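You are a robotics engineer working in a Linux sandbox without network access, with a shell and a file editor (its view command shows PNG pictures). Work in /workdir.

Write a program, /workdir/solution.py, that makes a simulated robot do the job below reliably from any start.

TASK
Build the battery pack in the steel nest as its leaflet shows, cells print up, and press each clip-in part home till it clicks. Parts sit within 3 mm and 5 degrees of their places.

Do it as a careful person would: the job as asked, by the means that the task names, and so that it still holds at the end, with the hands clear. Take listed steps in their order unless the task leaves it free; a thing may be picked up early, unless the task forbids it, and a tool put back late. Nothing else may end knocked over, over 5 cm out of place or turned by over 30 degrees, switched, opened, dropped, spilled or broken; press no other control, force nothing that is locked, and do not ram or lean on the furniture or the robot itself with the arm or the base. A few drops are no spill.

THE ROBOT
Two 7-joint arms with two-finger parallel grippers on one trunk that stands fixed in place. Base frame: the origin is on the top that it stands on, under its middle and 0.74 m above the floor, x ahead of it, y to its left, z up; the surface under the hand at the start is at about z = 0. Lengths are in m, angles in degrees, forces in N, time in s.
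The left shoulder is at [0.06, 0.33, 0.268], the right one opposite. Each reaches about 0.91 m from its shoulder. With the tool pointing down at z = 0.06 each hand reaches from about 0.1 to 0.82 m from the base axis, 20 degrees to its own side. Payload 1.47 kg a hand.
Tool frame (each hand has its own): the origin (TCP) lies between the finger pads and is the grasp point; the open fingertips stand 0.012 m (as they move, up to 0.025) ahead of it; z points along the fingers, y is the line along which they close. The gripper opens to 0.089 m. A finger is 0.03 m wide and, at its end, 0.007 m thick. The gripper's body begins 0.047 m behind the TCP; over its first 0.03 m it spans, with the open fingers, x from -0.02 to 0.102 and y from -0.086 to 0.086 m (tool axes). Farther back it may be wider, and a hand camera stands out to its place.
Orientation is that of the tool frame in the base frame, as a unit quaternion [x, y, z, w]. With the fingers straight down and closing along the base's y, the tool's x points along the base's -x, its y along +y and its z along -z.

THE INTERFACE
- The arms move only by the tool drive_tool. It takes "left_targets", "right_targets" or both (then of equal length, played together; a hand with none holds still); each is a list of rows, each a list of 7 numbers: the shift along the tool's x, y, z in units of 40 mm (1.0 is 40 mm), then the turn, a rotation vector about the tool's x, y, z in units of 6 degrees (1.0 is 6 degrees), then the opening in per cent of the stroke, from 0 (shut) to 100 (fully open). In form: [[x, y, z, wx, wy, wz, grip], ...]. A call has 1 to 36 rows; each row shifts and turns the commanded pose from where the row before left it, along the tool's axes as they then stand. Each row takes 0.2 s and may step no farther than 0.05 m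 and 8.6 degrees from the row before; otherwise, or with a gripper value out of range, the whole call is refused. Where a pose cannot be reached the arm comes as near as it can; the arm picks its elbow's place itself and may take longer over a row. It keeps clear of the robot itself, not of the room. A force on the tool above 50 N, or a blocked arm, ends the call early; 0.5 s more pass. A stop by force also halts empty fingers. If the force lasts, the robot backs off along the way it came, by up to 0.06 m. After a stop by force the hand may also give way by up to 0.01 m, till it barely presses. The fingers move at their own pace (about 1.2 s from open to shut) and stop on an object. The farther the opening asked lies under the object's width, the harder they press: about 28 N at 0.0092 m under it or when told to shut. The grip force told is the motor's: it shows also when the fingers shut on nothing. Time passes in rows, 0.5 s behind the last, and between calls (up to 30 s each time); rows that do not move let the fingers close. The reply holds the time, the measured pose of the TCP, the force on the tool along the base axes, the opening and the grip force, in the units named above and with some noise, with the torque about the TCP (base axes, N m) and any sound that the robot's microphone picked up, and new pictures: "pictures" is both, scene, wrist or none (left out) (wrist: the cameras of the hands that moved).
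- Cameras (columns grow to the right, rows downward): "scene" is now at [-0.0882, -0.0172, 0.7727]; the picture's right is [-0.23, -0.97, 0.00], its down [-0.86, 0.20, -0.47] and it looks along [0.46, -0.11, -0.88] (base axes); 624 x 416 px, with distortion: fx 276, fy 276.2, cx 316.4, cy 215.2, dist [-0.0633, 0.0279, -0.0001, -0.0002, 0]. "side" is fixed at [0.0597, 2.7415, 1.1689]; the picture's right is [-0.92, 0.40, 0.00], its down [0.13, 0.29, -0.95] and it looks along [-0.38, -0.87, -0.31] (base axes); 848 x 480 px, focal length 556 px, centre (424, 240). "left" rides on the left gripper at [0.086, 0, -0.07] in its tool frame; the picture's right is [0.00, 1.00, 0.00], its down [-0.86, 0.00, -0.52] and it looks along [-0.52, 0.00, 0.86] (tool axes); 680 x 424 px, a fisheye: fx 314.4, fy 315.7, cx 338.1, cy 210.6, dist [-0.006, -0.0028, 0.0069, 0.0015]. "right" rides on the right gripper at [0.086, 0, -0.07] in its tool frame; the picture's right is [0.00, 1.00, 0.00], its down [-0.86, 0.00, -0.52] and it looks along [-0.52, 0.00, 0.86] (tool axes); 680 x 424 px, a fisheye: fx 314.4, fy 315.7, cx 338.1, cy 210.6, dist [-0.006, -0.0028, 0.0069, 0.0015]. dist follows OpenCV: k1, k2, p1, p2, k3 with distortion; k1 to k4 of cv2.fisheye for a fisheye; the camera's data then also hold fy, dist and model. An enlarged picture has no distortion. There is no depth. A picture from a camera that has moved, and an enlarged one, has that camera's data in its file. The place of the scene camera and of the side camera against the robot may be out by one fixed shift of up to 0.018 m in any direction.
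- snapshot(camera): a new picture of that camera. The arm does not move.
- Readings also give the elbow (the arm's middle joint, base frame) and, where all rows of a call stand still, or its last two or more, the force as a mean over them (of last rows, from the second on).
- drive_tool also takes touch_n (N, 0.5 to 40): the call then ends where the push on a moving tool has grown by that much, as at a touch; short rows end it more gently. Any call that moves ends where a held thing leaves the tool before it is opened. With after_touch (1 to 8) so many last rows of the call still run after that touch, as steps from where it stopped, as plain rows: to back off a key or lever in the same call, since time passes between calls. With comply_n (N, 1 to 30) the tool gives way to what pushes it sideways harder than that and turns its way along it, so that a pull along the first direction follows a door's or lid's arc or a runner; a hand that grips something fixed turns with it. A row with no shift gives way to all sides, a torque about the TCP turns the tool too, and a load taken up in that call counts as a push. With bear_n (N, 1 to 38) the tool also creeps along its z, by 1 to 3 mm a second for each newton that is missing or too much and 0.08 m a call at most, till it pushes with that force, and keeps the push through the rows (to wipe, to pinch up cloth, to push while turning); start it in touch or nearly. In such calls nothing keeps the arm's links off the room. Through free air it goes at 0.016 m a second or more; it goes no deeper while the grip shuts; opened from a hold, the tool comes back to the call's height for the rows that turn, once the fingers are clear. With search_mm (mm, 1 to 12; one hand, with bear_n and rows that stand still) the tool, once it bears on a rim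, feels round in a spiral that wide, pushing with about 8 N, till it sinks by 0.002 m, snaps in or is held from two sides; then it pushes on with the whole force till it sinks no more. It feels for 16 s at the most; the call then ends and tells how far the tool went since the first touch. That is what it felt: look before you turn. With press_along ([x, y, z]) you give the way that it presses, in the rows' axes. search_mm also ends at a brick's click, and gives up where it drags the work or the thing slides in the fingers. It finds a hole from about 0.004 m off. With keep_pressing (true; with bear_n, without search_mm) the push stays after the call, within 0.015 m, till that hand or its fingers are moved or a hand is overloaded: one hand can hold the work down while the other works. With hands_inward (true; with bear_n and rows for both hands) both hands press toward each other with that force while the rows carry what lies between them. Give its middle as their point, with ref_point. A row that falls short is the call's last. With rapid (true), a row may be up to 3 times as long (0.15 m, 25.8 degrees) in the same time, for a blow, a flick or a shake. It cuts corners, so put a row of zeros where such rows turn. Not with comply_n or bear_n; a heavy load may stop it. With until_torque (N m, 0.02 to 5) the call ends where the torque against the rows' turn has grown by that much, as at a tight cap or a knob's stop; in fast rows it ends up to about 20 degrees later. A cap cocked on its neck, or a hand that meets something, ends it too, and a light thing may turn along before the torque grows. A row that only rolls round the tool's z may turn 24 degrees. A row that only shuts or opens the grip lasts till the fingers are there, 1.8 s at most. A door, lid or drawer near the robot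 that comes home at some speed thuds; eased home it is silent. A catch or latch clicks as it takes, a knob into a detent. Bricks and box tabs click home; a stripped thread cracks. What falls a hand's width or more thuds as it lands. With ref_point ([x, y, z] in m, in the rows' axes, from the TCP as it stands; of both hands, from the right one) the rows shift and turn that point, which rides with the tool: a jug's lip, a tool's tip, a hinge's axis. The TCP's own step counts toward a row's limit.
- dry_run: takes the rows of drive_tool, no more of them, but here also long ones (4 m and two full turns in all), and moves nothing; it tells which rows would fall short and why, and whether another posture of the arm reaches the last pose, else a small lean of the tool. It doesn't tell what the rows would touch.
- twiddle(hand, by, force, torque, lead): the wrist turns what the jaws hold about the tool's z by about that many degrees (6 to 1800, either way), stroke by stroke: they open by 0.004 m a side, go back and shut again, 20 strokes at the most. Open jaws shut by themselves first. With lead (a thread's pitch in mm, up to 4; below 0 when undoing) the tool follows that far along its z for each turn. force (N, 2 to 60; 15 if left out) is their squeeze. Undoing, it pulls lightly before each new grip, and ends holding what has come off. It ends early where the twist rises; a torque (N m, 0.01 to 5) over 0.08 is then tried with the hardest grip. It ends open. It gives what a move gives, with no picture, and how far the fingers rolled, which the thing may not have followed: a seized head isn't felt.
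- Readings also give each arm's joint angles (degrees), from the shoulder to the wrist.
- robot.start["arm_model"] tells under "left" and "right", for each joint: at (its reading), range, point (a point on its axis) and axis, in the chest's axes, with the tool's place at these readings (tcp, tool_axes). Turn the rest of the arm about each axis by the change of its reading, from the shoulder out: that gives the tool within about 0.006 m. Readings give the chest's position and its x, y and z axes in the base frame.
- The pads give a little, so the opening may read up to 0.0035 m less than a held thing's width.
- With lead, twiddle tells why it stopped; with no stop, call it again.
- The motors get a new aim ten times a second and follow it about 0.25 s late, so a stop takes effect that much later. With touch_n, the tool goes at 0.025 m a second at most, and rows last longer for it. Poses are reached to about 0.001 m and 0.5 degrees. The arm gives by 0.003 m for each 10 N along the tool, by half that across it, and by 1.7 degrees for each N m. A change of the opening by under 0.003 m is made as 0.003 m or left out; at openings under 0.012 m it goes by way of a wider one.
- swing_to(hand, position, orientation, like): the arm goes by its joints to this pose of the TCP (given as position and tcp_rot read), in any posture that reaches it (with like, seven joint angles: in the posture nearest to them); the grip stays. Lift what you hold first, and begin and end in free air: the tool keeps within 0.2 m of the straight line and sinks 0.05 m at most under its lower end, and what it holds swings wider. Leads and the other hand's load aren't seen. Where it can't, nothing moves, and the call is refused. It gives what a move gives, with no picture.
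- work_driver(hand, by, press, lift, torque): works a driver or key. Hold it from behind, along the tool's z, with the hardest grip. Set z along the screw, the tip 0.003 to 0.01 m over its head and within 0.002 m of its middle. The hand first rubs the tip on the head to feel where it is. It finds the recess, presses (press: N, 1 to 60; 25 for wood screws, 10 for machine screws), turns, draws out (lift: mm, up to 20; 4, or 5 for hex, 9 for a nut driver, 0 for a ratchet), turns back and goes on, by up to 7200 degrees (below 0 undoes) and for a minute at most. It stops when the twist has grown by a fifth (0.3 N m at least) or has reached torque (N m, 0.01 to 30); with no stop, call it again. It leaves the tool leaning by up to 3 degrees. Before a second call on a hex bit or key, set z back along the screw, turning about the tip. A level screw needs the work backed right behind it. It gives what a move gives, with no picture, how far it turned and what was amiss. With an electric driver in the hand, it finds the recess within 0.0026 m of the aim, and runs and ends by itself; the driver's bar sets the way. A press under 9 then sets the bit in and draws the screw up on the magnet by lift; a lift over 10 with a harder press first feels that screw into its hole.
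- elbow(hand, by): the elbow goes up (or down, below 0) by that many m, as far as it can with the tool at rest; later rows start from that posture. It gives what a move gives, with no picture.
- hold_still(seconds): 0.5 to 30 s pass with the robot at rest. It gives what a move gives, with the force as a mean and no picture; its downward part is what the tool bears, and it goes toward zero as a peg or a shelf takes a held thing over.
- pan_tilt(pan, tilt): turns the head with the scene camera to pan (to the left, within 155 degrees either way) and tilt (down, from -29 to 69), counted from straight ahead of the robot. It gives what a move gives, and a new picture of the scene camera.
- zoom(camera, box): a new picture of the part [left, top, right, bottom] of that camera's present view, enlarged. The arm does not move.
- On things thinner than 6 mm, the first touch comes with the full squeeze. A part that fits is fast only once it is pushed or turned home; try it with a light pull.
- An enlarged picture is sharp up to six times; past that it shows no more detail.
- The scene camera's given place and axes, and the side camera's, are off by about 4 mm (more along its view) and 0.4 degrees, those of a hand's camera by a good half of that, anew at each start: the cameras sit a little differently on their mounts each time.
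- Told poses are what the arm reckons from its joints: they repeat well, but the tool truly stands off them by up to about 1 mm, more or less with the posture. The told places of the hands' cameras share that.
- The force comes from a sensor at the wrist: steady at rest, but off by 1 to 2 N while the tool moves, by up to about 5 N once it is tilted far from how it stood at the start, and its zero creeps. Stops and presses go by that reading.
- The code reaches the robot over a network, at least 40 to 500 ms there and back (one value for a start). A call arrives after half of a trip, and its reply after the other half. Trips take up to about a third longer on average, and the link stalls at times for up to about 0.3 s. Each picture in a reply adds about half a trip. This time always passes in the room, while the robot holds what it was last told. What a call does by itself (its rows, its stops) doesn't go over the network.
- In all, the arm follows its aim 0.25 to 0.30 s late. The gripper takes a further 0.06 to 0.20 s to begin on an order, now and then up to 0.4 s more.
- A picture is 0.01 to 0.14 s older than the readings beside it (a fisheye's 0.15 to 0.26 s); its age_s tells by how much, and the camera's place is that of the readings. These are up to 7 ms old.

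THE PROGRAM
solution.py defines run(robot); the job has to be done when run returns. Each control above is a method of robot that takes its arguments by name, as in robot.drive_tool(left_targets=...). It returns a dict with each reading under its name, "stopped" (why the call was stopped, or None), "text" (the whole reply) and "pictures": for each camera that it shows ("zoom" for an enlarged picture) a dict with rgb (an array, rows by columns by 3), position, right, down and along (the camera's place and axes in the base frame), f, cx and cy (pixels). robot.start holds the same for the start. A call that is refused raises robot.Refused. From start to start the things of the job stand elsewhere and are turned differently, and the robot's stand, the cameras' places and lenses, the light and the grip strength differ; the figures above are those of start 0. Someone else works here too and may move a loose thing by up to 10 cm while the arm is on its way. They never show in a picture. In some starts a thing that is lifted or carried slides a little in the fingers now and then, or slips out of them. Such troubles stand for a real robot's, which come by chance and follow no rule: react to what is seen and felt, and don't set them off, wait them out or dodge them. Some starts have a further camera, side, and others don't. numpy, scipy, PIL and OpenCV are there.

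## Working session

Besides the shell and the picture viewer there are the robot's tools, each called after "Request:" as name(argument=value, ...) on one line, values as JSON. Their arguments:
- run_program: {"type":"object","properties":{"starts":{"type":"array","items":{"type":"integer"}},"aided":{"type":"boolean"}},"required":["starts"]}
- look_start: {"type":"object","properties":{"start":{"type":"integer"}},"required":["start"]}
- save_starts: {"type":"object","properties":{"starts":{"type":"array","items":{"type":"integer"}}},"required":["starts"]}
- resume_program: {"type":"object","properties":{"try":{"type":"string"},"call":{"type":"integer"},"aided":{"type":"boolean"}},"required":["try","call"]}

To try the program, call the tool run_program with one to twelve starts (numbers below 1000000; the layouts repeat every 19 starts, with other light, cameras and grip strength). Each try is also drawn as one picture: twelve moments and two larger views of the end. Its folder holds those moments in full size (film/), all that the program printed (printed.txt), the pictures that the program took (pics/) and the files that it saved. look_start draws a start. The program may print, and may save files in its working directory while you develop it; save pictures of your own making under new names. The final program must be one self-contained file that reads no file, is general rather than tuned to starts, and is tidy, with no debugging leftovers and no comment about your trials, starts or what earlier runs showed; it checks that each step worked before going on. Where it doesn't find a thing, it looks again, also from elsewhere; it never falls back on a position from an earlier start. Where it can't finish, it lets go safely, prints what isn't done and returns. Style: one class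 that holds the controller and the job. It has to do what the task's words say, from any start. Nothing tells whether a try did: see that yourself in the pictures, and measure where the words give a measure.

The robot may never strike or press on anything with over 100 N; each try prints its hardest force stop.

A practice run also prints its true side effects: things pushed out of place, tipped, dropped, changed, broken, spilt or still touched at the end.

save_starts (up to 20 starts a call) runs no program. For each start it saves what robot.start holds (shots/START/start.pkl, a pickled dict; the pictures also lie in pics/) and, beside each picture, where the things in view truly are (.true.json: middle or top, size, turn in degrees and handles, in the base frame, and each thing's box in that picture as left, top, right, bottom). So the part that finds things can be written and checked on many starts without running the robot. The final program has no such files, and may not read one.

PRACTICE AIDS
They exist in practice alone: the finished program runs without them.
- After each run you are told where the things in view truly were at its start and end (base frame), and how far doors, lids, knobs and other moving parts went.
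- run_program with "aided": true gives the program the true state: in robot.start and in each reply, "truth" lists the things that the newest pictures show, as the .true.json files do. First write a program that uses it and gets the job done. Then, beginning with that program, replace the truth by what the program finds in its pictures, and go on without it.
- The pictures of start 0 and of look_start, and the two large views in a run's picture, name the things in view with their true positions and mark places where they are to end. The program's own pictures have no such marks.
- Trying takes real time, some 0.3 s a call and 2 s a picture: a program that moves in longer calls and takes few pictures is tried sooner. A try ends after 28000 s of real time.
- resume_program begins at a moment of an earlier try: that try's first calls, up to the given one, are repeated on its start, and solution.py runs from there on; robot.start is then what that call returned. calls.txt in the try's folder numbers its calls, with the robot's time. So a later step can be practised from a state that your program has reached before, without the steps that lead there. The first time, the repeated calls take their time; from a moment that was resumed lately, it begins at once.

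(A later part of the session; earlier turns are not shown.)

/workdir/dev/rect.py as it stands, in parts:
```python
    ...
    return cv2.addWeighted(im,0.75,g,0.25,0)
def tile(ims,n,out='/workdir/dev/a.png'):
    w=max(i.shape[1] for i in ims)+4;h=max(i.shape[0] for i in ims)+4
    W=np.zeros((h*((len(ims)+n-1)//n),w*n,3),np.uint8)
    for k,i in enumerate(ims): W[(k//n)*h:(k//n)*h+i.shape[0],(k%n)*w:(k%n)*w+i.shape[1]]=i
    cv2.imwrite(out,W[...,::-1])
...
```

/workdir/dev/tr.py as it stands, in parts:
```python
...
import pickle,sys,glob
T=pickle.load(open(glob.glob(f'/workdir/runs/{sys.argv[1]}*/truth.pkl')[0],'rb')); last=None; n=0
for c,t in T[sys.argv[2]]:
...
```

Request:
run_program(starts=[124,125,126,127,128,129,130,131,132,133,134,135])

```text
start 124: the program ran to its end; ended at 1391 s after 842 calls; force stops 0; side effects: none; picture: runs/041_start124/film.png
truly, at the start (base frame, m): pack chassis middle [0.384, 0.18, 0.023], turned -170.0 degrees; pack cell middle [0.048, -0.168, 0.005], turned 33.0 degrees; spacer pad middle [0.46, -0.107, 0.01], turned 63.0 degrees; pack cell middle [0.299, -0.241, 0.013], turned -90.0 degrees; protection board middle [0.447, -0.24, 0.021], turned -90.0 degrees; tab bridge middle [0.168, -0.186, 0.005], turned -85.0 degrees; terminal block middle [0.422, -0.369, 0.01], turned -90.0 degrees; fuse middle [0.173, -0.068, 0.003], turned 167.0 degrees; pack cover middle [0.415, 0.031, 0.023], turned -55.0 degrees; terminal cap middle [0.484, -0.309, 0.014], turned -173.0 degrees; pack leaflet middle [0.645, -0.049, 0.133], turned -94.0 degrees; pack kit board middle [0.335, -0.08, 0.008], turned -90.0 degrees; assembly nest middle [0.27, -0.08, 0.018], turned -90.0 degrees; new anvil middle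 [0.365, 0.25, 0.019], turned -90.0 degrees; anvil holder middle [0.365, 0.25, 0.005], turned -90.0 degrees; die leaflet middle [0.604, 0.4, 0.133], turned -90.0 degrees
truly, at the end (base frame, m): pack chassis middle [0.271, -0.079, 0.038], turned -90.0 degrees; spacer pad middle [0.271, -0.05, 0.043], turned 90.0 degrees; pack cell middle [0.271, -0.054, 0.036], turned -90.0 degrees; protection board middle [0.271, -0.127, 0.039], turned -90.0 degrees; tab bridge middle [0.271, -0.101, 0.043], turned -90.0 degrees; terminal block middle [0.271, -0.135, 0.053], turned -90.0 degrees; fuse middle [0.271, -0.118, 0.047], turned 90.0 degrees; pack cover middle [0.271, -0.079, 0.046], turned -90.0 degrees; terminal cap middle [0.271, -0.135, 0.068], turned -90.0 degrees; folded work t-shirt middle [0.124, -0.829, 0.029], turned -89.0 degrees; work t-shirt middle [0.134, -0.544, 0.046], its own corners (two of the hem, then the upper outer ends) [[0.092, -0.641, 0.002], [0.11, -0.61, 0.002], [0.174, -0.641, 0.031], [0.16, -0.639, 0.004]], the middle of its top edge [0.156, -0.485, 0.079], 12% lying open; folded work t-shirt middle [0.141, -0.824, 0.009], turned -91.0 degrees; stop bar middle [0.293, 0.4, 0.096], turned -90.0 degrees; upper die shoe middle [0.287, 0.4, 0.073], turned -90.0 degrees; knurled nut middle [0.242, 0.4, 0.055], turned -90.0 degrees; burnt anvil middle [0.385, 0.52, 0.014], turned -90.0 degrees
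The pack is built.

start 125: the program ran to its end; ended at 1273 s after 762 calls; force stops 0; side effects: none; picture: runs/041_start125/film.png
truly, at the start (base frame, m): pack chassis middle [0.175, 0.036, 0.022], turned 12.0 degrees; pack cell middle [0.213, -0.339, 0.013], turned 85.0 degrees; spacer pad middle [0.416, -0.087, 0.01], turned -168.0 degrees; pack cell middle [0.301, -0.276, 0.013], turned 40.0 degrees; protection board middle [0.447, -0.29, 0.021], turned -90.0 degrees; tab bridge middle [0.129, -0.225, 0.005], turned 174.0 degrees; terminal block middle [0.367, -0.38, 0.025], turned -90.0 degrees; fuse middle [0.493, -0.391, 0.007], turned -25.0 degrees; pack cover middle [0.369, 0.094, 0.023], turned 83.0 degrees; terminal cap middle [0.457, -0.416, 0.011], turned 34.0 degrees; new anvil middle [0.365, 0.2, 0.019], turned -90.0 degrees; pack kit board middle [0.335, -0.13, 0.008], turned -90.0 degrees; anvil holder middle [0.365, 0.2, 0.005], turned -90.0 degrees; assembly nest middle [0.27, -0.13, 0.018], turned -90.0 degrees; pack leaflet middle [0.657, -0.123, 0.133], turned -86.0 degrees; stop bar middle [0.293, 0.35, 0.096], turned -90.0 degrees
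truly, at the end (base frame, m): pack chassis middle [0.271, -0.129, 0.038], turned -90.0 degrees; pack cell middle [0.27, -0.104, 0.051], turned -90.0 degrees; spacer pad middle [0.271, -0.101, 0.043], turned 90.0 degrees; pack cell middle [0.271, -0.104, 0.036], turned -90.0 degrees; protection board middle [0.27, -0.177, 0.039], turned -90.0 degrees; tab bridge middle [0.27, -0.151, 0.043], turned -91.0 degrees; terminal block middle [0.27, -0.185, 0.053], turned -90.0 degrees; fuse middle [0.27, -0.168, 0.047], turned 89.0 degrees; pack cover middle [0.271, -0.129, 0.046], turned -90.0 degrees; terminal cap middle [0.27, -0.185, 0.068], turned -90.0 degrees; work t-shirt middle [0.134, -0.594, 0.046], its own corners (two of the hem, then the upper outer ends) [[0.092, -0.691, 0.002], [0.11, -0.66, 0.002], [0.174, -0.691, 0.031], [0.16, -0.689, 0.004]], the middle of its top edge [0.156, -0.535, 0.079], 12% lying open; folded work t-shirt middle [0.124, -0.879, 0.029], turned -89.0 degrees; folded work t-shirt middle [0.141, -0.874, 0.009], turned -91.0 degrees
The pack is built.

start 126: the program ran to its end; ended at 1590 s after 952 calls; force stops 0; side effects: none; picture: runs/041_start126/film.png
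truly, at the start (base frame, m): pack chassis middle [0.233, 0.085, 0.023], turned -4.0 degrees; pack cell middle [0.149, -0.25, 0.009], turned 139.0 degrees; spacer pad middle [0.457, -0.054, 0.01], turned -7.0 degrees; pack cell middle [0.299, -0.241, 0.013], turned -90.0 degrees; protection board middle [0.447, -0.24, 0.021], turned -90.0 degrees; tab bridge middle [0.172, -0.368, 0.009], turned -109.0 degrees; terminal block middle [0.304, -0.368, 0.011], turned -90.0 degrees; fuse middle [0.384, -0.352, 0.011], turned -30.0 degrees; pack cover middle [0.413, 0.105, 0.023], turned -13.0 degrees; terminal cap middle [0.496, -0.357, 0.01], turned -134.0 degrees; pack kit board middle [0.335, -0.08, 0.008], turned -90.0 degrees; assembly nest middle [0.27, -0.08, 0.018], turned -90.0 degrees; new anvil middle [0.365, 0.25, 0.019], turned -90.0 degrees; anvil holder middle [0.365, 0.25, 0.005], turned -90.0 degrees; pack leaflet middle [0.659, -0.152, 0.133], turned -87.0 degrees; stop bar middle [0.293, 0.4, 0.096], turned -90.0 degrees
truly, at the end (base frame, m): pack chassis middle [0.271, -0.079, 0.038], turned -90.0 degrees; pack cell middle [0.271, -0.054, 0.051], turned -90.0 degrees; spacer pad middle [0.272, -0.05, 0.043], turned -90.0 degrees; pack cell middle [0.271, -0.054, 0.036], turned -90.0 degrees; protection board middle [0.271, -0.127, 0.039], turned -90.0 degrees; tab bridge middle [0.271, -0.101, 0.043], turned -90.0 degrees; terminal block middle [0.271, -0.135, 0.053], turned 90.0 degrees; fuse middle [0.271, -0.118, 0.047], turned 90.0 degrees; pack cover middle [0.271, -0.079, 0.046], turned -90.0 degrees; terminal cap middle [0.271, -0.135, 0.068], turned 90.0 degrees; folded work t-shirt middle [0.124, -0.829, 0.029], turned -89.0 degrees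; work t-shirt middle [0.134, -0.544, 0.046], its own corners (two of the hem, then the upper outer ends) [[0.092, -0.641, 0.002], [0.11, -0.61, 0.002], [0.174, -0.641, 0.031], [0.16, -0.639, 0.004]], the middle of its top edge [0.156, -0.485, 0.079], 12% lying open; folded work t-shirt middle [0.141, -0.824, 0.009], turned -91.0 degrees; stop bar middle [0.293, 0.4, 0.096], turned -90.0 degrees; upper die shoe middle [0.287, 0.4, 0.073], turned -90.0 degrees; knurled nut middle [0.242, 0.4, 0.055], turned -90.0 degrees
The pack is built.

start 127: the program ran to its end; ended at 1430 s after 841 calls; force stops 0; side effects: none; picture: runs/041_start127/film.png
truly, at the start (base frame, m): pack chassis middle [0.253, 0.069, 0.023], turned -166.0 degrees; pack cell middle [0.174, -0.157, 0.011], turned 126.0 degrees; spacer pad middle [0.414, -0.059, 0.01], turned 52.0 degrees; pack cell middle [0.299, -0.241, 0.013], turned -90.0 degrees; protection board middle [0.447, -0.24, 0.021], turned -90.0 degrees; tab bridge middle [0.264, -0.329, 0.013], turned 77.0 degrees; terminal block middle [0.325, -0.356, 0.014], turned -101.0 degrees; fuse middle [0.394, -0.366, 0.008], turned -95.0 degrees; pack cover middle [0.426, 0.143, 0.023], turned 78.0 degrees; terminal cap middle [0.466, -0.349, 0.014], turned -73.0 degrees; pack leaflet middle [0.644, -0.104, 0.133], turned -98.0 degrees; pack kit board middle [0.335, -0.08, 0.008], turned -90.0 degrees; new anvil middle [0.365, 0.25, 0.019], turned -90.0 degrees; anvil holder middle [0.365, 0.25, 0.005], turned -90.0 degrees; assembly nest middle [0.27, -0.08, 0.018], turned -90.0 degrees; die leaflet middle [0.604, 0.4, 0.133], turned -90.0 degrees
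truly, at the end (base frame, m): pack chassis middle [0.271, -0.078, 0.038], turned -90.0 degrees; pack cell middle [0.271, -0.053, 0.051], turned -90.0 degrees; spacer pad middle [0.271, -0.05, 0.043], turned 90.0 degrees; pack cell middle [0.271, -0.054, 0.036], turned -90.0 degrees; protection board middle [0.271, -0.126, 0.039], turned -90.0 degrees; tab bridge middle [0.271, -0.101, 0.043], turned -90.0 degrees; terminal block middle [0.271, -0.134, 0.053], turned -90.0 degrees; fuse middle [0.271, -0.117, 0.047], turned 91.0 degrees; pack cover middle [0.271, -0.078, 0.046], turned -90.0 degrees; terminal cap middle [0.271, -0.134, 0.068], turned -90.0 degrees; folded work t-shirt middle [0.124, -0.829, 0.029], turned -89.0 degrees; work t-shirt middle [0.134, -0.544, 0.046], its own corners (two of the hem, then the upper outer ends) [[0.092, -0.641, 0.002], [0.11, -0.61, 0.002], [0.174, -0.641, 0.031], [0.16, -0.639, 0.004]], the middle of its top edge [0.156, -0.485, 0.079], 12% lying open; folded work t-shirt middle [0.141, -0.824, 0.009], turned -91.0 degrees; stop bar middle [0.293, 0.4, 0.096], turned -90.0 degrees; upper die shoe middle [0.287, 0.4, 0.073], turned -90.0 degrees; knurled nut middle [0.242, 0.4, 0.055], turned -90.0 degrees
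The pack is built.

start 128: the program ran to its end; ended at 1391 s after 825 calls; force stops 0; side effects: none; picture: runs/041_start128/film.png
truly, at the start (base frame, m): pack chassis middle [0.263, 0.21, 0.022], turned 52.0 degrees; pack cell middle [0.185, -0.233, 0.013], turned 37.0 degrees; spacer pad middle [0.395, -0.143, 0.01], turned 78.0 degrees; pack cell middle [0.299, -0.241, 0.013], turned -90.0 degrees; protection board middle [0.447, -0.24, 0.021], turned -90.0 degrees; tab bridge middle [0.199, -0.401, 0.005], turned 153.0 degrees; terminal block middle [0.328, -0.332, 0.014], turned -156.0 degrees; fuse middle [0.351, -0.365, 0.007], turned -90.0 degrees; pack cover middle [0.405, 0.009, 0.023], turned 62.0 degrees; terminal cap middle [0.475, -0.342, 0.014], turned 21.0 degrees; new anvil middle [0.365, 0.25, 0.019], turned -90.0 degrees; anvil holder middle [0.365, 0.25, 0.005], turned -90.0 degrees; pack kit board middle [0.335, -0.08, 0.008], turned -90.0 degrees; assembly nest middle [0.27, -0.08, 0.018], turned -90.0 degrees; pack leaflet middle [0.65, -0.11, 0.133], turned -83.0 degrees; stop bar middle [0.293, 0.4, 0.096], turned -90.0 degrees
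truly, at the end (base frame, m): pack chassis middle [0.271, -0.079, 0.038], turned -90.0 degrees; pack cell middle [0.271, -0.054, 0.051], turned -89.0 degrees; spacer pad middle [0.271, -0.051, 0.043], turned 90.0 degrees; pack cell middle [0.271, -0.054, 0.036], turned -90.0 degrees; protection board middle [0.271, -0.127, 0.039], turned -90.0 degrees; tab bridge middle [0.271, -0.101, 0.043], turned -89.0 degrees; terminal block middle [0.271, -0.135, 0.053], turned 90.0 degrees; fuse middle [0.271, -0.118, 0.047], turned 90.0 degrees; pack cover middle [0.271, -0.079, 0.046], turned -90.0 degrees; terminal cap middle [0.271, -0.135, 0.068], turned 90.0 degrees; folded work t-shirt middle [0.124, -0.829, 0.029], turned -89.0 degrees; work t-shirt middle [0.134, -0.544, 0.046], its own corners (two of the hem, then the upper outer ends) [[0.092, -0.641, 0.002], [0.11, -0.61, 0.002], [0.174, -0.641, 0.031], [0.16, -0.639, 0.004]], the middle of its top edge [0.156, -0.485, 0.079], 12% lying open; folded work t-shirt middle [0.141, -0.824, 0.009], turned -91.0 degrees; stop bar middle [0.293, 0.4, 0.096], turned -90.0 degrees; upper die shoe middle [0.287, 0.4, 0.073], turned -90.0 degrees; knurled nut middle [0.242, 0.4, 0.055], turned -90.0 degrees
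The pack is built.

start 129: the program ran to its end; ended at 1846 s after 1084 calls; force stops 0; side effects: none; picture: runs/041_start129/film.png
truly, at the start (base frame, m): pack chassis middle [0.233, -0.012, 0.023], turned -108.0 degrees; pack cell middle [0.151, -0.473, 0.01], turned -146.0 degrees; spacer pad middle [0.376, -0.352, 0.01], turned -179.0 degrees; pack cell middle [0.299, -0.441, 0.013], turned -90.0 degrees; protection board middle [0.447, -0.44, 0.021], turned -90.0 degrees; tab bridge middle [0.099, -0.583, 0.005], turned -107.0 degrees; terminal block middle [0.426, -0.515, 0.014], turned 163.0 degrees; fuse middle [0.301, -0.511, 0.011], turned -138.0 degrees; pack cover middle [0.428, -0.194, 0.023], turned -115.0 degrees; terminal cap middle [0.301, -0.554, 0.014], turned -85.0 degrees; new anvil middle [0.365, 0.05, 0.019], turned -90.0 degrees; anvil holder middle [0.365, 0.05, 0.005], turned -90.0 degrees; work t-shirt middle [0.134, -0.744, 0.046], its own corners (two of the hem, then the upper outer ends) [[0.092, -0.841, 0.002], [0.11, -0.81, 0.002], [0.173, -0.841, 0.031], [0.16, -0.839, 0.004]], the middle of its top edge [0.156, -0.685, 0.079], 12% lying open; die leaflet middle [0.604, 0.2, 0.133], turned -90.0 degrees; stop bar middle [0.293, 0.2, 0.096], turned -90.0 degrees; upper die shoe middle [0.287, 0.2, 0.073], turned -90.0 degrees
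truly, at the end (base frame, m): pack chassis middle [0.271, -0.281, 0.038], turned -90.0 degrees; pack cell middle [0.271, -0.256, 0.051], turned -90.0 degrees; spacer pad middle [0.272, -0.253, 0.043], turned -90.0 degrees; pack cell middle [0.272, -0.255, 0.036], turned -90.0 degrees; protection board middle [0.271, -0.329, 0.039], turned -90.0 degrees; terminal block middle [0.271, -0.337, 0.053], turned -90.0 degrees; fuse middle [0.271, -0.32, 0.047], turned 90.0 degrees; pack cover middle [0.271, -0.281, 0.046], turned -90.0 degrees; terminal cap middle [0.271, -0.337, 0.068], turned -90.0 degrees; work t-shirt middle [0.134, -0.744, 0.046], its own corners (two of the hem, then the upper outer ends) [[0.092, -0.841, 0.002], [0.11, -0.81, 0.002], [0.173, -0.841, 0.031], [0.16, -0.839, 0.004]], the middle of its top edge [0.156, -0.685, 0.079], 12% lying open; folded work t-shirt middle [0.124, -1.029, 0.029], turned -89.0 degrees; folded work t-shirt middle [0.141, -1.024, 0.009], turned -91.0 degrees
The pack is built.

start 130: the program ran to its end; ended at 1460 s after 842 calls; force stops 0; side effects: none; picture: runs/041_start130/film.png
truly, at the start (base frame, m): pack chassis middle [0.246, 0.18, 0.023], turned 47.0 degrees; pack cell middle [0.16, -0.122, 0.01], turned -148.0 degrees; spacer pad middle [0.37, -0.208, 0.018], turned 83.0 degrees; pack cell middle [0.299, -0.241, 0.013], turned -90.0 degrees; protection board middle [0.447, -0.24, 0.021], turned -90.0 degrees; tab bridge middle [0.259, -0.33, 0.013], turned -135.0 degrees; terminal block middle [0.367, -0.33, 0.025], turned -90.0 degrees; fuse middle [0.429, -0.306, 0.011], turned 84.0 degrees; pack cover middle [0.456, -0.034, 0.023], turned -114.0 degrees; terminal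 cap middle [0.422, -0.355, 0.014], turned -25.0 degrees; pack leaflet middle [0.657, -0.148, 0.133], turned -84.0 degrees; pack kit board middle [0.335, -0.08, 0.008], turned -90.0 degrees; assembly nest middle [0.27, -0.08, 0.018], turned -90.0 degrees; new anvil middle [0.365, 0.25, 0.019], turned -90.0 degrees; work t-shirt middle [0.134, -0.544, 0.046], its own corners (two of the hem, then the upper outer ends) [[0.092, -0.641, 0.002], [0.11, -0.61, 0.002], [0.174, -0.641, 0.031], [0.16, -0.639, 0.004]], the middle of its top edge [0.156, -0.485, 0.079], 12% lying open; anvil holder middle [0.365, 0.25, 0.005], turned -90.0 degrees
truly, at the end (base frame, m): pack chassis middle [0.271, -0.079, 0.038], turned -90.0 degrees; pack cell middle [0.271, -0.054, 0.051], turned -90.0 degrees; spacer pad middle [0.271, -0.052, 0.043], turned 90.0 degrees; pack cell middle [0.271, -0.054, 0.036], turned -90.0 degrees; protection board middle [0.271, -0.127, 0.039], turned -90.0 degrees; tab bridge middle [0.271, -0.102, 0.043], turned -89.0 degrees; terminal block middle [0.271, -0.135, 0.053], turned -90.0 degrees; fuse middle [0.271, -0.118, 0.047], turned 90.0 degrees; pack cover middle [0.271, -0.079, 0.046], turned -90.0 degrees; terminal cap middle [0.271, -0.135, 0.068], turned 90.0 degrees; folded work t-shirt middle [0.124, -0.829, 0.029], turned -89.0 degrees; work t-shirt middle [0.134, -0.544, 0.046], its own corners (two of the hem, then the upper outer ends) [[0.092, -0.641, 0.002], [0.11, -0.61, 0.002], [0.174, -0.641, 0.031], [0.16, -0.639, 0.004]], the middle of its top edge [0.156, -0.485, 0.079], 12% lying open; folded work t-shirt middle [0.141, -0.824, 0.009], turned -91.0 degrees; stop bar middle [0.293, 0.4, 0.096], turned -90.0 degrees; upper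 die shoe middle [0.287, 0.4, 0.073], turned -90.0 degrees; knurled nut middle [0.242, 0.4, 0.055], turned -90.0 degrees
The pack is built.

start 131: the program ran to its end; ended at 1907 s after 910 calls; force stops 0; side effects: none; picture: runs/041_start131/film.png
truly, at the start (base frame, m): pack chassis middle [0.177, -0.005, 0.022], turned 33.0 degrees; pack cell middle [0.108, -0.468, 0.005], turned -131.0 degrees; spacer pad middle [0.433, -0.265, 0.01], turned 45.0 degrees; pack cell middle [0.299, -0.341, 0.013], turned -90.0 degrees; protection board middle [0.447, -0.34, 0.021], turned -90.0 degrees; tab bridge middle [0.062, -0.221, 0.005], turned 30.0 degrees; terminal block middle [0.313, -0.406, 0.014], turned -156.0 degrees; fuse middle [0.398, -0.463, 0.009], turned -90.0 degrees; pack cover middle [0.34, 0.025, 0.023], turned -90.0 degrees; terminal cap middle [0.34, -0.469, 0.011], turned -117.0 degrees; pack leaflet middle [0.626, -0.202, 0.133], turned -93.0 degrees; pack kit board middle [0.335, -0.18, 0.008], turned -90.0 degrees; new anvil middle [0.365, 0.15, 0.019], turned -90.0 degrees; anvil holder middle [0.365, 0.15, 0.005], turned -90.0 degrees; assembly nest middle [0.27, -0.18, 0.018], turned -90.0 degrees; work t-shirt middle [0.134, -0.644, 0.046], its own corners (two of the hem, then the upper outer ends) [[0.092, -0.741, 0.002], [0.11, -0.71, 0.002], [0.173, -0.741, 0.031], [0.16, -0.739, 0.004]], the middle of its top edge [0.156, -0.585, 0.079], 12% lying open
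truly, at the end (base frame, m): pack chassis middle [0.272, -0.179, 0.038], turned -90.0 degrees; pack cell middle [0.272, -0.154, 0.051], turned -90.0 degrees; spacer pad middle [0.272, -0.151, 0.043], turned 90.0 degrees; pack cell middle [0.272, -0.154, 0.036], turned -90.0 degrees; protection board middle [0.272, -0.227, 0.039], turned -90.0 degrees; terminal block middle [0.272, -0.235, 0.053], turned -91.0 degrees; fuse middle [0.272, -0.218, 0.047], turned 91.0 degrees; pack cover middle [0.272, -0.179, 0.046], turned -90.0 degrees; terminal cap middle [0.272, -0.235, 0.068], turned -90.0 degrees; work t-shirt middle [0.134, -0.644, 0.046], its own corners (two of the hem, then the upper outer ends) [[0.092, -0.741, 0.002], [0.11, -0.71, 0.002], [0.173, -0.741, 0.031], [0.16, -0.739, 0.004]], the middle of its top edge [0.156, -0.585, 0.079], 12% lying open; folded work t-shirt middle [0.124, -0.929, 0.029], turned -89.0 degrees; folded work t-shirt middle [0.141, -0.924, 0.009], turned -91.0 degrees
The pack is built.

start 132: the program ran to its end; ended at 1342 s after 703 calls; force stops 0; side effects: none; picture: runs/041_start132/film.png
truly, at the start (base frame, m): pack chassis middle [0.293, -0.074, 0.023], turned 9.0 degrees; pack cell middle [0.197, -0.456, 0.013], turned -57.0 degrees; spacer pad middle [0.431, -0.149, 0.01], turned 161.0 degrees; pack cell middle [0.299, -0.441, 0.013], turned -90.0 degrees; protection board middle [0.447, -0.44, 0.021], turned -90.0 degrees; tab bridge middle [0.062, -0.479, 0.005], turned 96.0 degrees; terminal block middle [0.178, -0.304, 0.011], turned -179.0 degrees; fuse middle [0.326, -0.56, 0.011], turned -109.0 degrees; pack cover middle [0.404, -0.31, 0.023], turned 49.0 degrees; terminal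 cap middle [0.418, -0.556, 0.014], turned -44.0 degrees; work t-shirt middle [0.134, -0.744, 0.046], its own corners (two of the hem, then the upper outer ends) [[0.092, -0.841, 0.002], [0.11, -0.81, 0.002], [0.173, -0.841, 0.031], [0.16, -0.839, 0.004]], the middle of its top edge [0.156, -0.685, 0.079], 12% lying open; new anvil middle [0.365, 0.05, 0.019], turned -90.0 degrees; anvil holder middle [0.365, 0.05, 0.005], turned -90.0 degrees; stop bar middle [0.293, 0.2, 0.096], turned -90.0 degrees; upper die shoe middle [0.287, 0.2, 0.073], turned -90.0 degrees; knurled nut middle [0.242, 0.2, 0.055], turned -90.0 degrees
truly, at the end (base frame, m): pack chassis middle [0.271, -0.28, 0.038], turned -90.0 degrees; pack cell middle [0.271, -0.255, 0.051], turned -90.0 degrees; spacer pad middle [0.271, -0.252, 0.043], turned 90.0 degrees; pack cell middle [0.271, -0.255, 0.036], turned -91.0 degrees; protection board middle [0.271, -0.328, 0.039], turned -90.0 degrees; tab bridge middle [0.271, -0.302, 0.043], turned -90.0 degrees; terminal block middle [0.271, -0.336, 0.053], turned -90.0 degrees; fuse middle [0.271, -0.319, 0.047], turned 89.0 degrees; pack cover middle [0.271, -0.28, 0.046], turned -90.0 degrees; terminal cap middle [0.271, -0.336, 0.068], turned -90.0 degrees; work t-shirt middle [0.134, -0.744, 0.046], its own corners (two of the hem, then the upper outer ends) [[0.092, -0.841, 0.002], [0.11, -0.81, 0.002], [0.173, -0.841, 0.03], [0.16, -0.839, 0.004]], the middle of its top edge [0.156, -0.685, 0.079], 12% lying open; folded work t-shirt middle [0.124, -1.029, 0.029], turned -89.0 degrees; folded work t-shirt middle [0.141, -1.024, 0.009], turned -91.0 degrees
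The pack is built.

start 133: the program crashed; ended at 1964 s after 958 calls; force stops 0; side effects: none; picture: runs/041_start133/film.png
truly, at the start (base frame, m): pack chassis middle [0.26, 0.115, 0.023], turned -90.0 degrees; pack cell middle [0.242, -0.384, 0.009], turned -169.0 degrees; spacer pad middle [0.379, -0.159, 0.01], turned -165.0 degrees; pack cell middle [0.299, -0.241, 0.013], turned -90.0 degrees; protection board middle [0.447, -0.24, 0.021], turned -90.0 degrees; tab bridge middle [0.127, -0.209, 0.005], turned 111.0 degrees; terminal block middle [0.324, -0.327, 0.014], turned 154.0 degrees; fuse middle [0.411, -0.355, 0.011], turned -96.0 degrees; pack cover middle [0.437, 0.092, 0.023], turned 149.0 degrees; terminal cap middle [0.447, -0.315, 0.014], turned 17.0 degrees; pack leaflet middle [0.643, -0.128, 0.133], turned -86.0 degrees; pack kit board middle [0.335, -0.08, 0.008], turned -90.0 degrees; assembly nest middle [0.27, -0.08, 0.018], turned -90.0 degrees; new anvil middle [0.365, 0.25, 0.019], turned -90.0 degrees; anvil holder middle [0.365, 0.25, 0.005], turned -90.0 degrees; die leaflet middle [0.604, 0.4, 0.133], turned -90.0 degrees
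truly, at the end (base frame, m): pack chassis middle [0.296, -0.291, 0.027], turned -88.0 degrees; pack cell middle [0.295, -0.265, 0.024], turned -88.0 degrees; spacer pad middle [0.295, -0.262, 0.031], turned -89.0 degrees; pack cell middle [0.295, -0.265, 0.038], turned -88.0 degrees; protection board middle [0.297, -0.339, 0.031], turned -88.0 degrees; tab bridge middle [0.297, -0.313, 0.033], turned -88.0 degrees; terminal block middle [0.297, -0.346, 0.046], turned -89.0 degrees; fuse middle [0.297, -0.329, 0.04], turned 90.0 degrees; pack cover middle [0.437, 0.092, 0.023], turned 149.0 degrees; terminal cap middle [0.448, -0.315, 0.014], turned 17.0 degrees; folded work t-shirt middle [0.124, -0.829, 0.029], turned -89.0 degrees; work t-shirt middle [0.134, -0.544, 0.046], its own corners (two of the hem, then the upper outer ends) [[0.092, -0.641, 0.002], [0.11, -0.61, 0.002], [0.173, -0.641, 0.031], [0.16, -0.639, 0.004]], the middle of its top edge [0.156, -0.485, 0.079], 12% lying open; folded work t-shirt middle [0.141, -0.824, 0.009], turned -91.0 degrees; stop bar middle [0.293, 0.4, 0.096], turned -90.0 degrees; upper die shoe middle [0.287, 0.4, 0.073], turned -90.0 degrees; knurled nut middle [0.242, 0.4, 0.055], turned -90.0 degrees
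Traceback (most recent call last):
  File "solution.py", line 1869, in run
    PackBuilder(robot).run()
    ~~~~~~~~~~~~~~~~~~~~~~^^
  File "solution.py", line 1864, in run
    left += ["a clip-in part that isn't clicked home"] * self.clicks_missing()
            ~~~~~~~~~~~~~~~~~~~~~~~~~~~~~~~~~~~~~~~~~~~^~~~~~~~~~~~~~~~~~~~~~~
TypeError: can't multiply sequence by non-int of type 'numpy.bool'

start 134: the program ran to its end; ended at 1672 s after 914 calls; force stops 0; side effects: none; picture: runs/041_start134/film.png
truly, at the start (base frame, m): pack chassis middle [0.217, 0.191, 0.023], turned -117.0 degrees; pack cell middle [0.143, -0.141, 0.005], turned -84.0 degrees; spacer pad middle [0.384, -0.214, 0.018], turned -84.0 degrees; pack cell middle [0.299, -0.241, 0.013], turned -90.0 degrees; protection board middle [0.447, -0.24, 0.021], turned -90.0 degrees; tab bridge middle [0.245, -0.277, 0.013], turned -71.0 degrees; terminal block middle [0.388, -0.368, 0.012], turned -90.0 degrees; fuse middle [0.346, -0.305, 0.011], turned 43.0 degrees; pack cover middle [0.451, 0.055, 0.023], turned 80.0 degrees; terminal cap middle [0.5, -0.35, 0.01], turned 121.0 degrees; pack leaflet middle [0.648, -0.05, 0.133], turned -88.0 degrees; pack kit board middle [0.335, -0.08, 0.008], turned -90.0 degrees; new anvil middle [0.365, 0.25, 0.019], turned -90.0 degrees; anvil holder middle [0.365, 0.25, 0.005], turned -90.0 degrees; assembly nest middle [0.27, -0.08, 0.018], turned -90.0 degrees; die leaflet middle [0.604, 0.4, 0.133], turned -90.0 degrees
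truly, at the end (base frame, m): pack chassis middle [0.271, -0.079, 0.038], turned -90.0 degrees; pack cell middle [0.272, -0.054, 0.051], turned -90.0 degrees; spacer pad middle [0.272, -0.051, 0.043], turned -90.0 degrees; pack cell middle [0.271, -0.054, 0.036], turned -90.0 degrees; protection board middle [0.271, -0.127, 0.039], turned -90.0 degrees; tab bridge middle [0.271, -0.102, 0.043], turned -90.0 degrees; terminal block middle [0.271, -0.135, 0.053], turned 91.0 degrees; fuse middle [0.271, -0.118, 0.047], turned 89.0 degrees; pack cover middle [0.271, -0.079, 0.046], turned -90.0 degrees; terminal cap middle [0.271, -0.135, 0.068], turned -89.0 degrees; folded work t-shirt middle [0.124, -0.829, 0.029], turned -89.0 degrees; work t-shirt middle [0.134, -0.544, 0.046], its own corners (two of the hem, then the upper outer ends) [[0.092, -0.641, 0.002], [0.11, -0.61, 0.002], [0.174, -0.641, 0.031], [0.16, -0.639, 0.004]], the middle of its top edge [0.156, -0.485, 0.079], 12% lying open; folded work t-shirt middle [0.141, -0.824, 0.009], turned -91.0 degrees; stop bar middle [0.293, 0.4, 0.096], turned -90.0 degrees; upper die shoe middle [0.287, 0.4, 0.073], turned -90.0 degrees; knurled nut middle [0.242, 0.4, 0.055], turned -90.0 degrees
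The pack is built.

start 135: the program ran to its end; ended at 1262 s after 742 calls; force stops 0; side effects: none; picture: runs/041_start135/film.png
truly, at the start (base frame, m): pack chassis middle [0.239, 0.192, 0.023], turned 119.0 degrees; pack cell middle [0.111, -0.16, 0.005], turned 85.0 degrees; spacer pad middle [0.452, -0.081, 0.01], turned 10.0 degrees; pack cell middle [0.299, -0.241, 0.013], turned -90.0 degrees; protection board middle [0.447, -0.24, 0.021], turned -90.0 degrees; tab bridge middle [0.246, -0.348, 0.013], turned -129.0 degrees; terminal block middle [0.48, -0.329, 0.014], turned -4.0 degrees; fuse middle [0.203, -0.11, 0.011], turned 167.0 degrees; pack cover middle [0.451, 0.104, 0.023], turned -90.0 degrees; terminal cap middle [0.44, -0.33, 0.014], turned -90.0 degrees; new anvil middle [0.365, 0.25, 0.019], turned -90.0 degrees; anvil holder middle [0.365, 0.25, 0.005], turned -90.0 degrees; pack kit board middle [0.335, -0.08, 0.008], turned -90.0 degrees; assembly nest middle [0.27, -0.08, 0.018], turned -90.0 degrees; stop bar middle [0.293, 0.4, 0.096], turned -90.0 degrees; pack leaflet middle [0.646, -0.163, 0.133], turned -92.0 degrees
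truly, at the end (base frame, m): pack chassis middle [0.271, -0.079, 0.038], turned -90.0 degrees; pack cell middle [0.271, -0.054, 0.036], turned -90.0 degrees; spacer pad middle [0.271, -0.051, 0.043], turned -90.0 degrees; pack cell middle [0.271, -0.054, 0.051], turned -90.0 degrees; protection board middle [0.271, -0.127, 0.039], turned -90.0 degrees; tab bridge middle [0.271, -0.101, 0.043], turned -90.0 degrees; terminal block middle [0.271, -0.135, 0.053], turned -90.0 degrees; fuse middle [0.271, -0.118, 0.047], turned 89.0 degrees; pack cover middle [0.271, -0.079, 0.046], turned -90.0 degrees; terminal cap middle [0.271, -0.135, 0.068], turned -90.0 degrees; folded work t-shirt middle [0.124, -0.829, 0.029], turned -89.0 degrees; work t-shirt middle [0.134, -0.544, 0.046], its own corners (two of the hem, then the upper outer ends) [[0.092, -0.641, 0.002], [0.11, -0.61, 0.002], [0.174, -0.641, 0.031], [0.16, -0.639, 0.004]], the middle of its top edge [0.156, -0.485, 0.079], 12% lying open; folded work t-shirt middle [0.141, -0.824, 0.009], turned -91.0 degrees; stop bar middle [0.293, 0.4, 0.096], turned -90.0 degrees; upper die shoe middle [0.287, 0.4, 0.073], turned -90.0 degrees; knurled nut middle [0.242, 0.4, 0.055], turned -90.0 degrees
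The pack is built.
```

View /workdir/runs/041_start133/film.png

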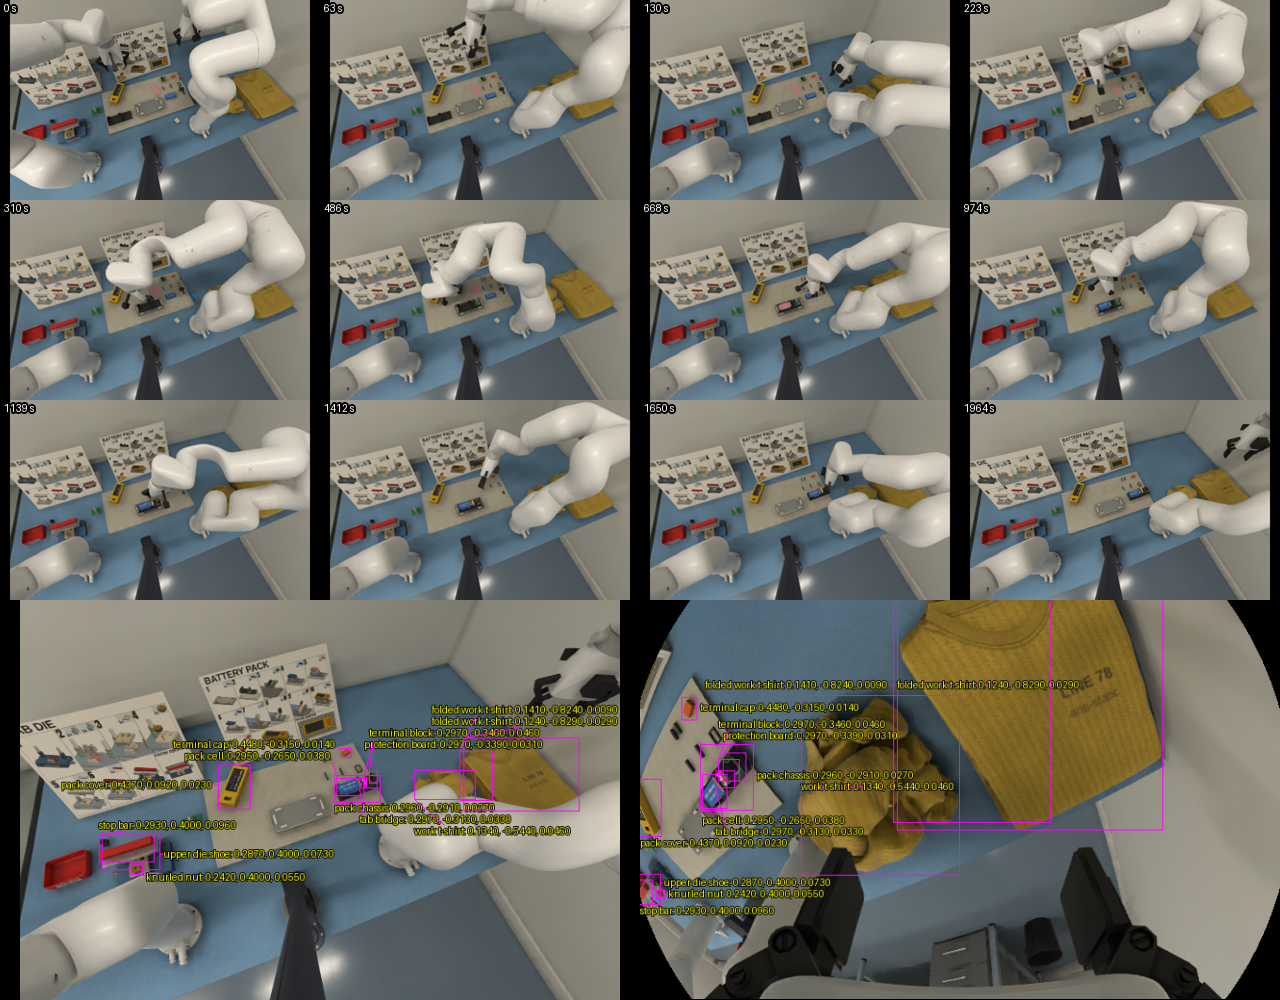

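```bash
cd /workdir/runs/041_start133; ls; ls pics | wc -l; ls pics | tail -130 | grep png | tr '\n' ' '; ls film; cat pics/$(ls pics | grep json | tail -1)
```

```text
calls.txt
film
film.png
pics
printed.txt
solution.py
372
677_zoom.png 688_zoom.png 693_zoom.png 700_zoom.png 708_zoom.png 712_zoom.png 714_zoom.png 732_zoom.png 737_zoom.png 741_zoom.png 745_zoom.png 749_zoom.png 753_zoom.png 757_zoom.png 762_zoom.png 770_zoom.png 774_zoom.png 778_zoom.png 783_zoom.png 787_zoom.png 789_zoom.png 815_zoom.png 817_zoom.png 828_zoom.png 832_zoom.png 836_zoom.png 840_zoom.png 844_zoom.png 849_zoom.png 853_zoom.png 857_zoom.png 861_zoom.png 866_zoom.png 870_zoom.png 874_zoom.png 878_zoom.png 882_zoom.png 886_zoom.png 891_zoom.png 895_zoom.png 899_zoom.png 905_zoom.png 909_zoom.png 913_zoom.png 917_zoom.png 921_zoom.png 925_zoom.png 929_zoom.png 933_zoom.png 937_zoom.png 941_zoom.png 945_zoom.png 949_zoom.png 953_zoom.png 958_zoom.png 962_zoom.png 967_zoom.png 971_zoom.png 975_zoom.png 979_zoom.png 983_zoom.png 987_zoom.png 991_zoom.png 995_zoom.png 999_zoom.png 00_0s.png
01_63s.png
02_130s.png
03_223s.png
04_310s.png
05_486s.png
06_668s.png
07_974s.png
08_1139s.png
09_1412s.png
10_1650s.png
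11_1964s.png
{"position": [0.2788, -0.4272, 0.1766], "right": [-0.7099, 0.5853, 0.3918], "down": [0.7032, 0.5594, 0.4388], "along": [0.0376, 0.587, -0.8088], "f": 1849.4, "cx": 338.7, "cy": 448.9, "age_s": 0.155}
```

```bash
cd /workdir/dev; cat > pm.py <<'E'
"""pm.py RUN from to : montage of the program's pictures"""
import sys,glob,cv2,numpy as np
d=glob.glob(f'/workdir/runs/{sys.argv[1]}*')[0]
fs=sorted((int(f.split('/')[-1].split('_')[0]),f) for f in glob.glob(d+'/pics/*_zoom.png'))
fs=[(n,f) for n,f in fs if int(sys.argv[2])<=n<=int(sys.argv[3])]
W=int(sys.argv[4]) if len(sys.argv)>4 else 250
ims=[]
for n,f in fs:
    im=cv2.imread(f); s=W/max(im.shape[:2]); im=cv2.resize(im,None,fx=s,fy=s,interpolation=cv2.INTER_AREA)
    t=np.zeros((W,W,3),np.uint8); t[:im.shape[0],:im.shape[1]]=im[:W,:W]; cv2.putText(t,str(n),(4,18),0,0.6,(0,255,255),2); ims.append(t)
c=1500//W
ims+=[np.zeros((W,W,3),np.uint8)]*(-len(ims)%c)
cv2.imwrite('/workdir/dev/a.png',np.vstack([np.hstack(ims[i:i+c]) for i in range(0,len(ims),c)]))
E
python pm.py 041_start133 650 840; awk '$1>=690 && $1<=800 {printf "%s:%s:%s ", $1,$2,substr($4,1,4)}' /workdir/runs/041_start133/calls.txt
```

```text
690:1429.4:dry_ 691:1433.7:driv 692:1435.3:hold 693:1435.7:zoom 694:1436.9:dry_ 695:1438.9:driv 696:1440.5:hold 697:1440.8:zoom 698:1441.9:dry_ 699:1446.0:driv 700:1447.4:hold 701:1447.9:zoom 702:1451.8:driv 703:1452.3:dry_ 704:1457.6:driv 705:1459.1:hold 706:1459.6:zoom 707:1461.0:driv 708:1464.2:driv 709:1466.6:driv 710:1467.8:driv 711:1469.4:driv 712:1471.6:driv 713:1473.0:hold 714:1473.4:zoom 715:1474.2:dry_ 716:1476.2:driv 717:1477.6:hold 718:1478.2:zoom 719:1478.9:dry_ 720:1481.3:driv 721:1482.9:hold 722:1483.3:zoom 723:1484.1:dry_ 724:1486.5:driv 725:1487.9:hold 726:1488.4:zoom 727:1489.5:dry_ 728:1494.4:driv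 729:1495.8:hold 730:1496.2:zoom 731:1498.0:hold 732:1498.4:zoom 733:1500.5:driv 734:1502.8:driv 735:1504.4:driv 736:1505.8:driv 737:1508.2:driv 738:1509.9:driv 739:1511.1:driv 740:1515.3:driv 741:1517.2:driv 742:1518.4:driv 743:1521.5:driv 744:1523.2:driv 745:1524.4:driv 746:1527.6:driv 747:1529.5:driv 748:1530.8:driv 749:1532.3:driv 750:1533.0:dry_ 751:1536.7:driv 752:1537.1:dry_ 753:1537.6:dry_ 754:1541.8:driv 755:1542.2:dry_ 756:1546.2:driv 757:1547.6:hold 758:1548.0:zoom 759:1549.8:hold 760:1550.2:zoom 761:1552.3:driv 762:1554.8:driv 763:1556.3:driv 764:1557.9:driv 765:1559.2:driv 766:1561.7:driv 767:1562.3:dry_ 768:1565.9:driv 769:1567.3:hold 770:1567.7:zoom 771:1568.9:dry_ 772:1574.1:driv 773:1575.5:hold 774:1576.0:zoom 775:1577.0:dry_ 776:1581.2:driv 777:1582.6:hold 778:1583.1:zoom 779:1584.5:dry_ 780:1587.7:driv 781:1589.1:hold 782:1589.6:zoom 783:1590.8:dry_ 784:1598.0:driv 785:1599.5:hold 786:1599.9:zoom 787:1601.9:dry_ 788:1610.1:driv 789:1614.5:driv 790:1615.9:hold 791:1616.4:zoom 792:1618.7:dry_ 793:1622.3:driv 794:1623.8:hold 795:1624.2:zoom 796:1625.8:dry_ 797:1628.4:driv 798:1630.1:hold 799:1630.5:zoom 800:1631.5:dry_ 
```

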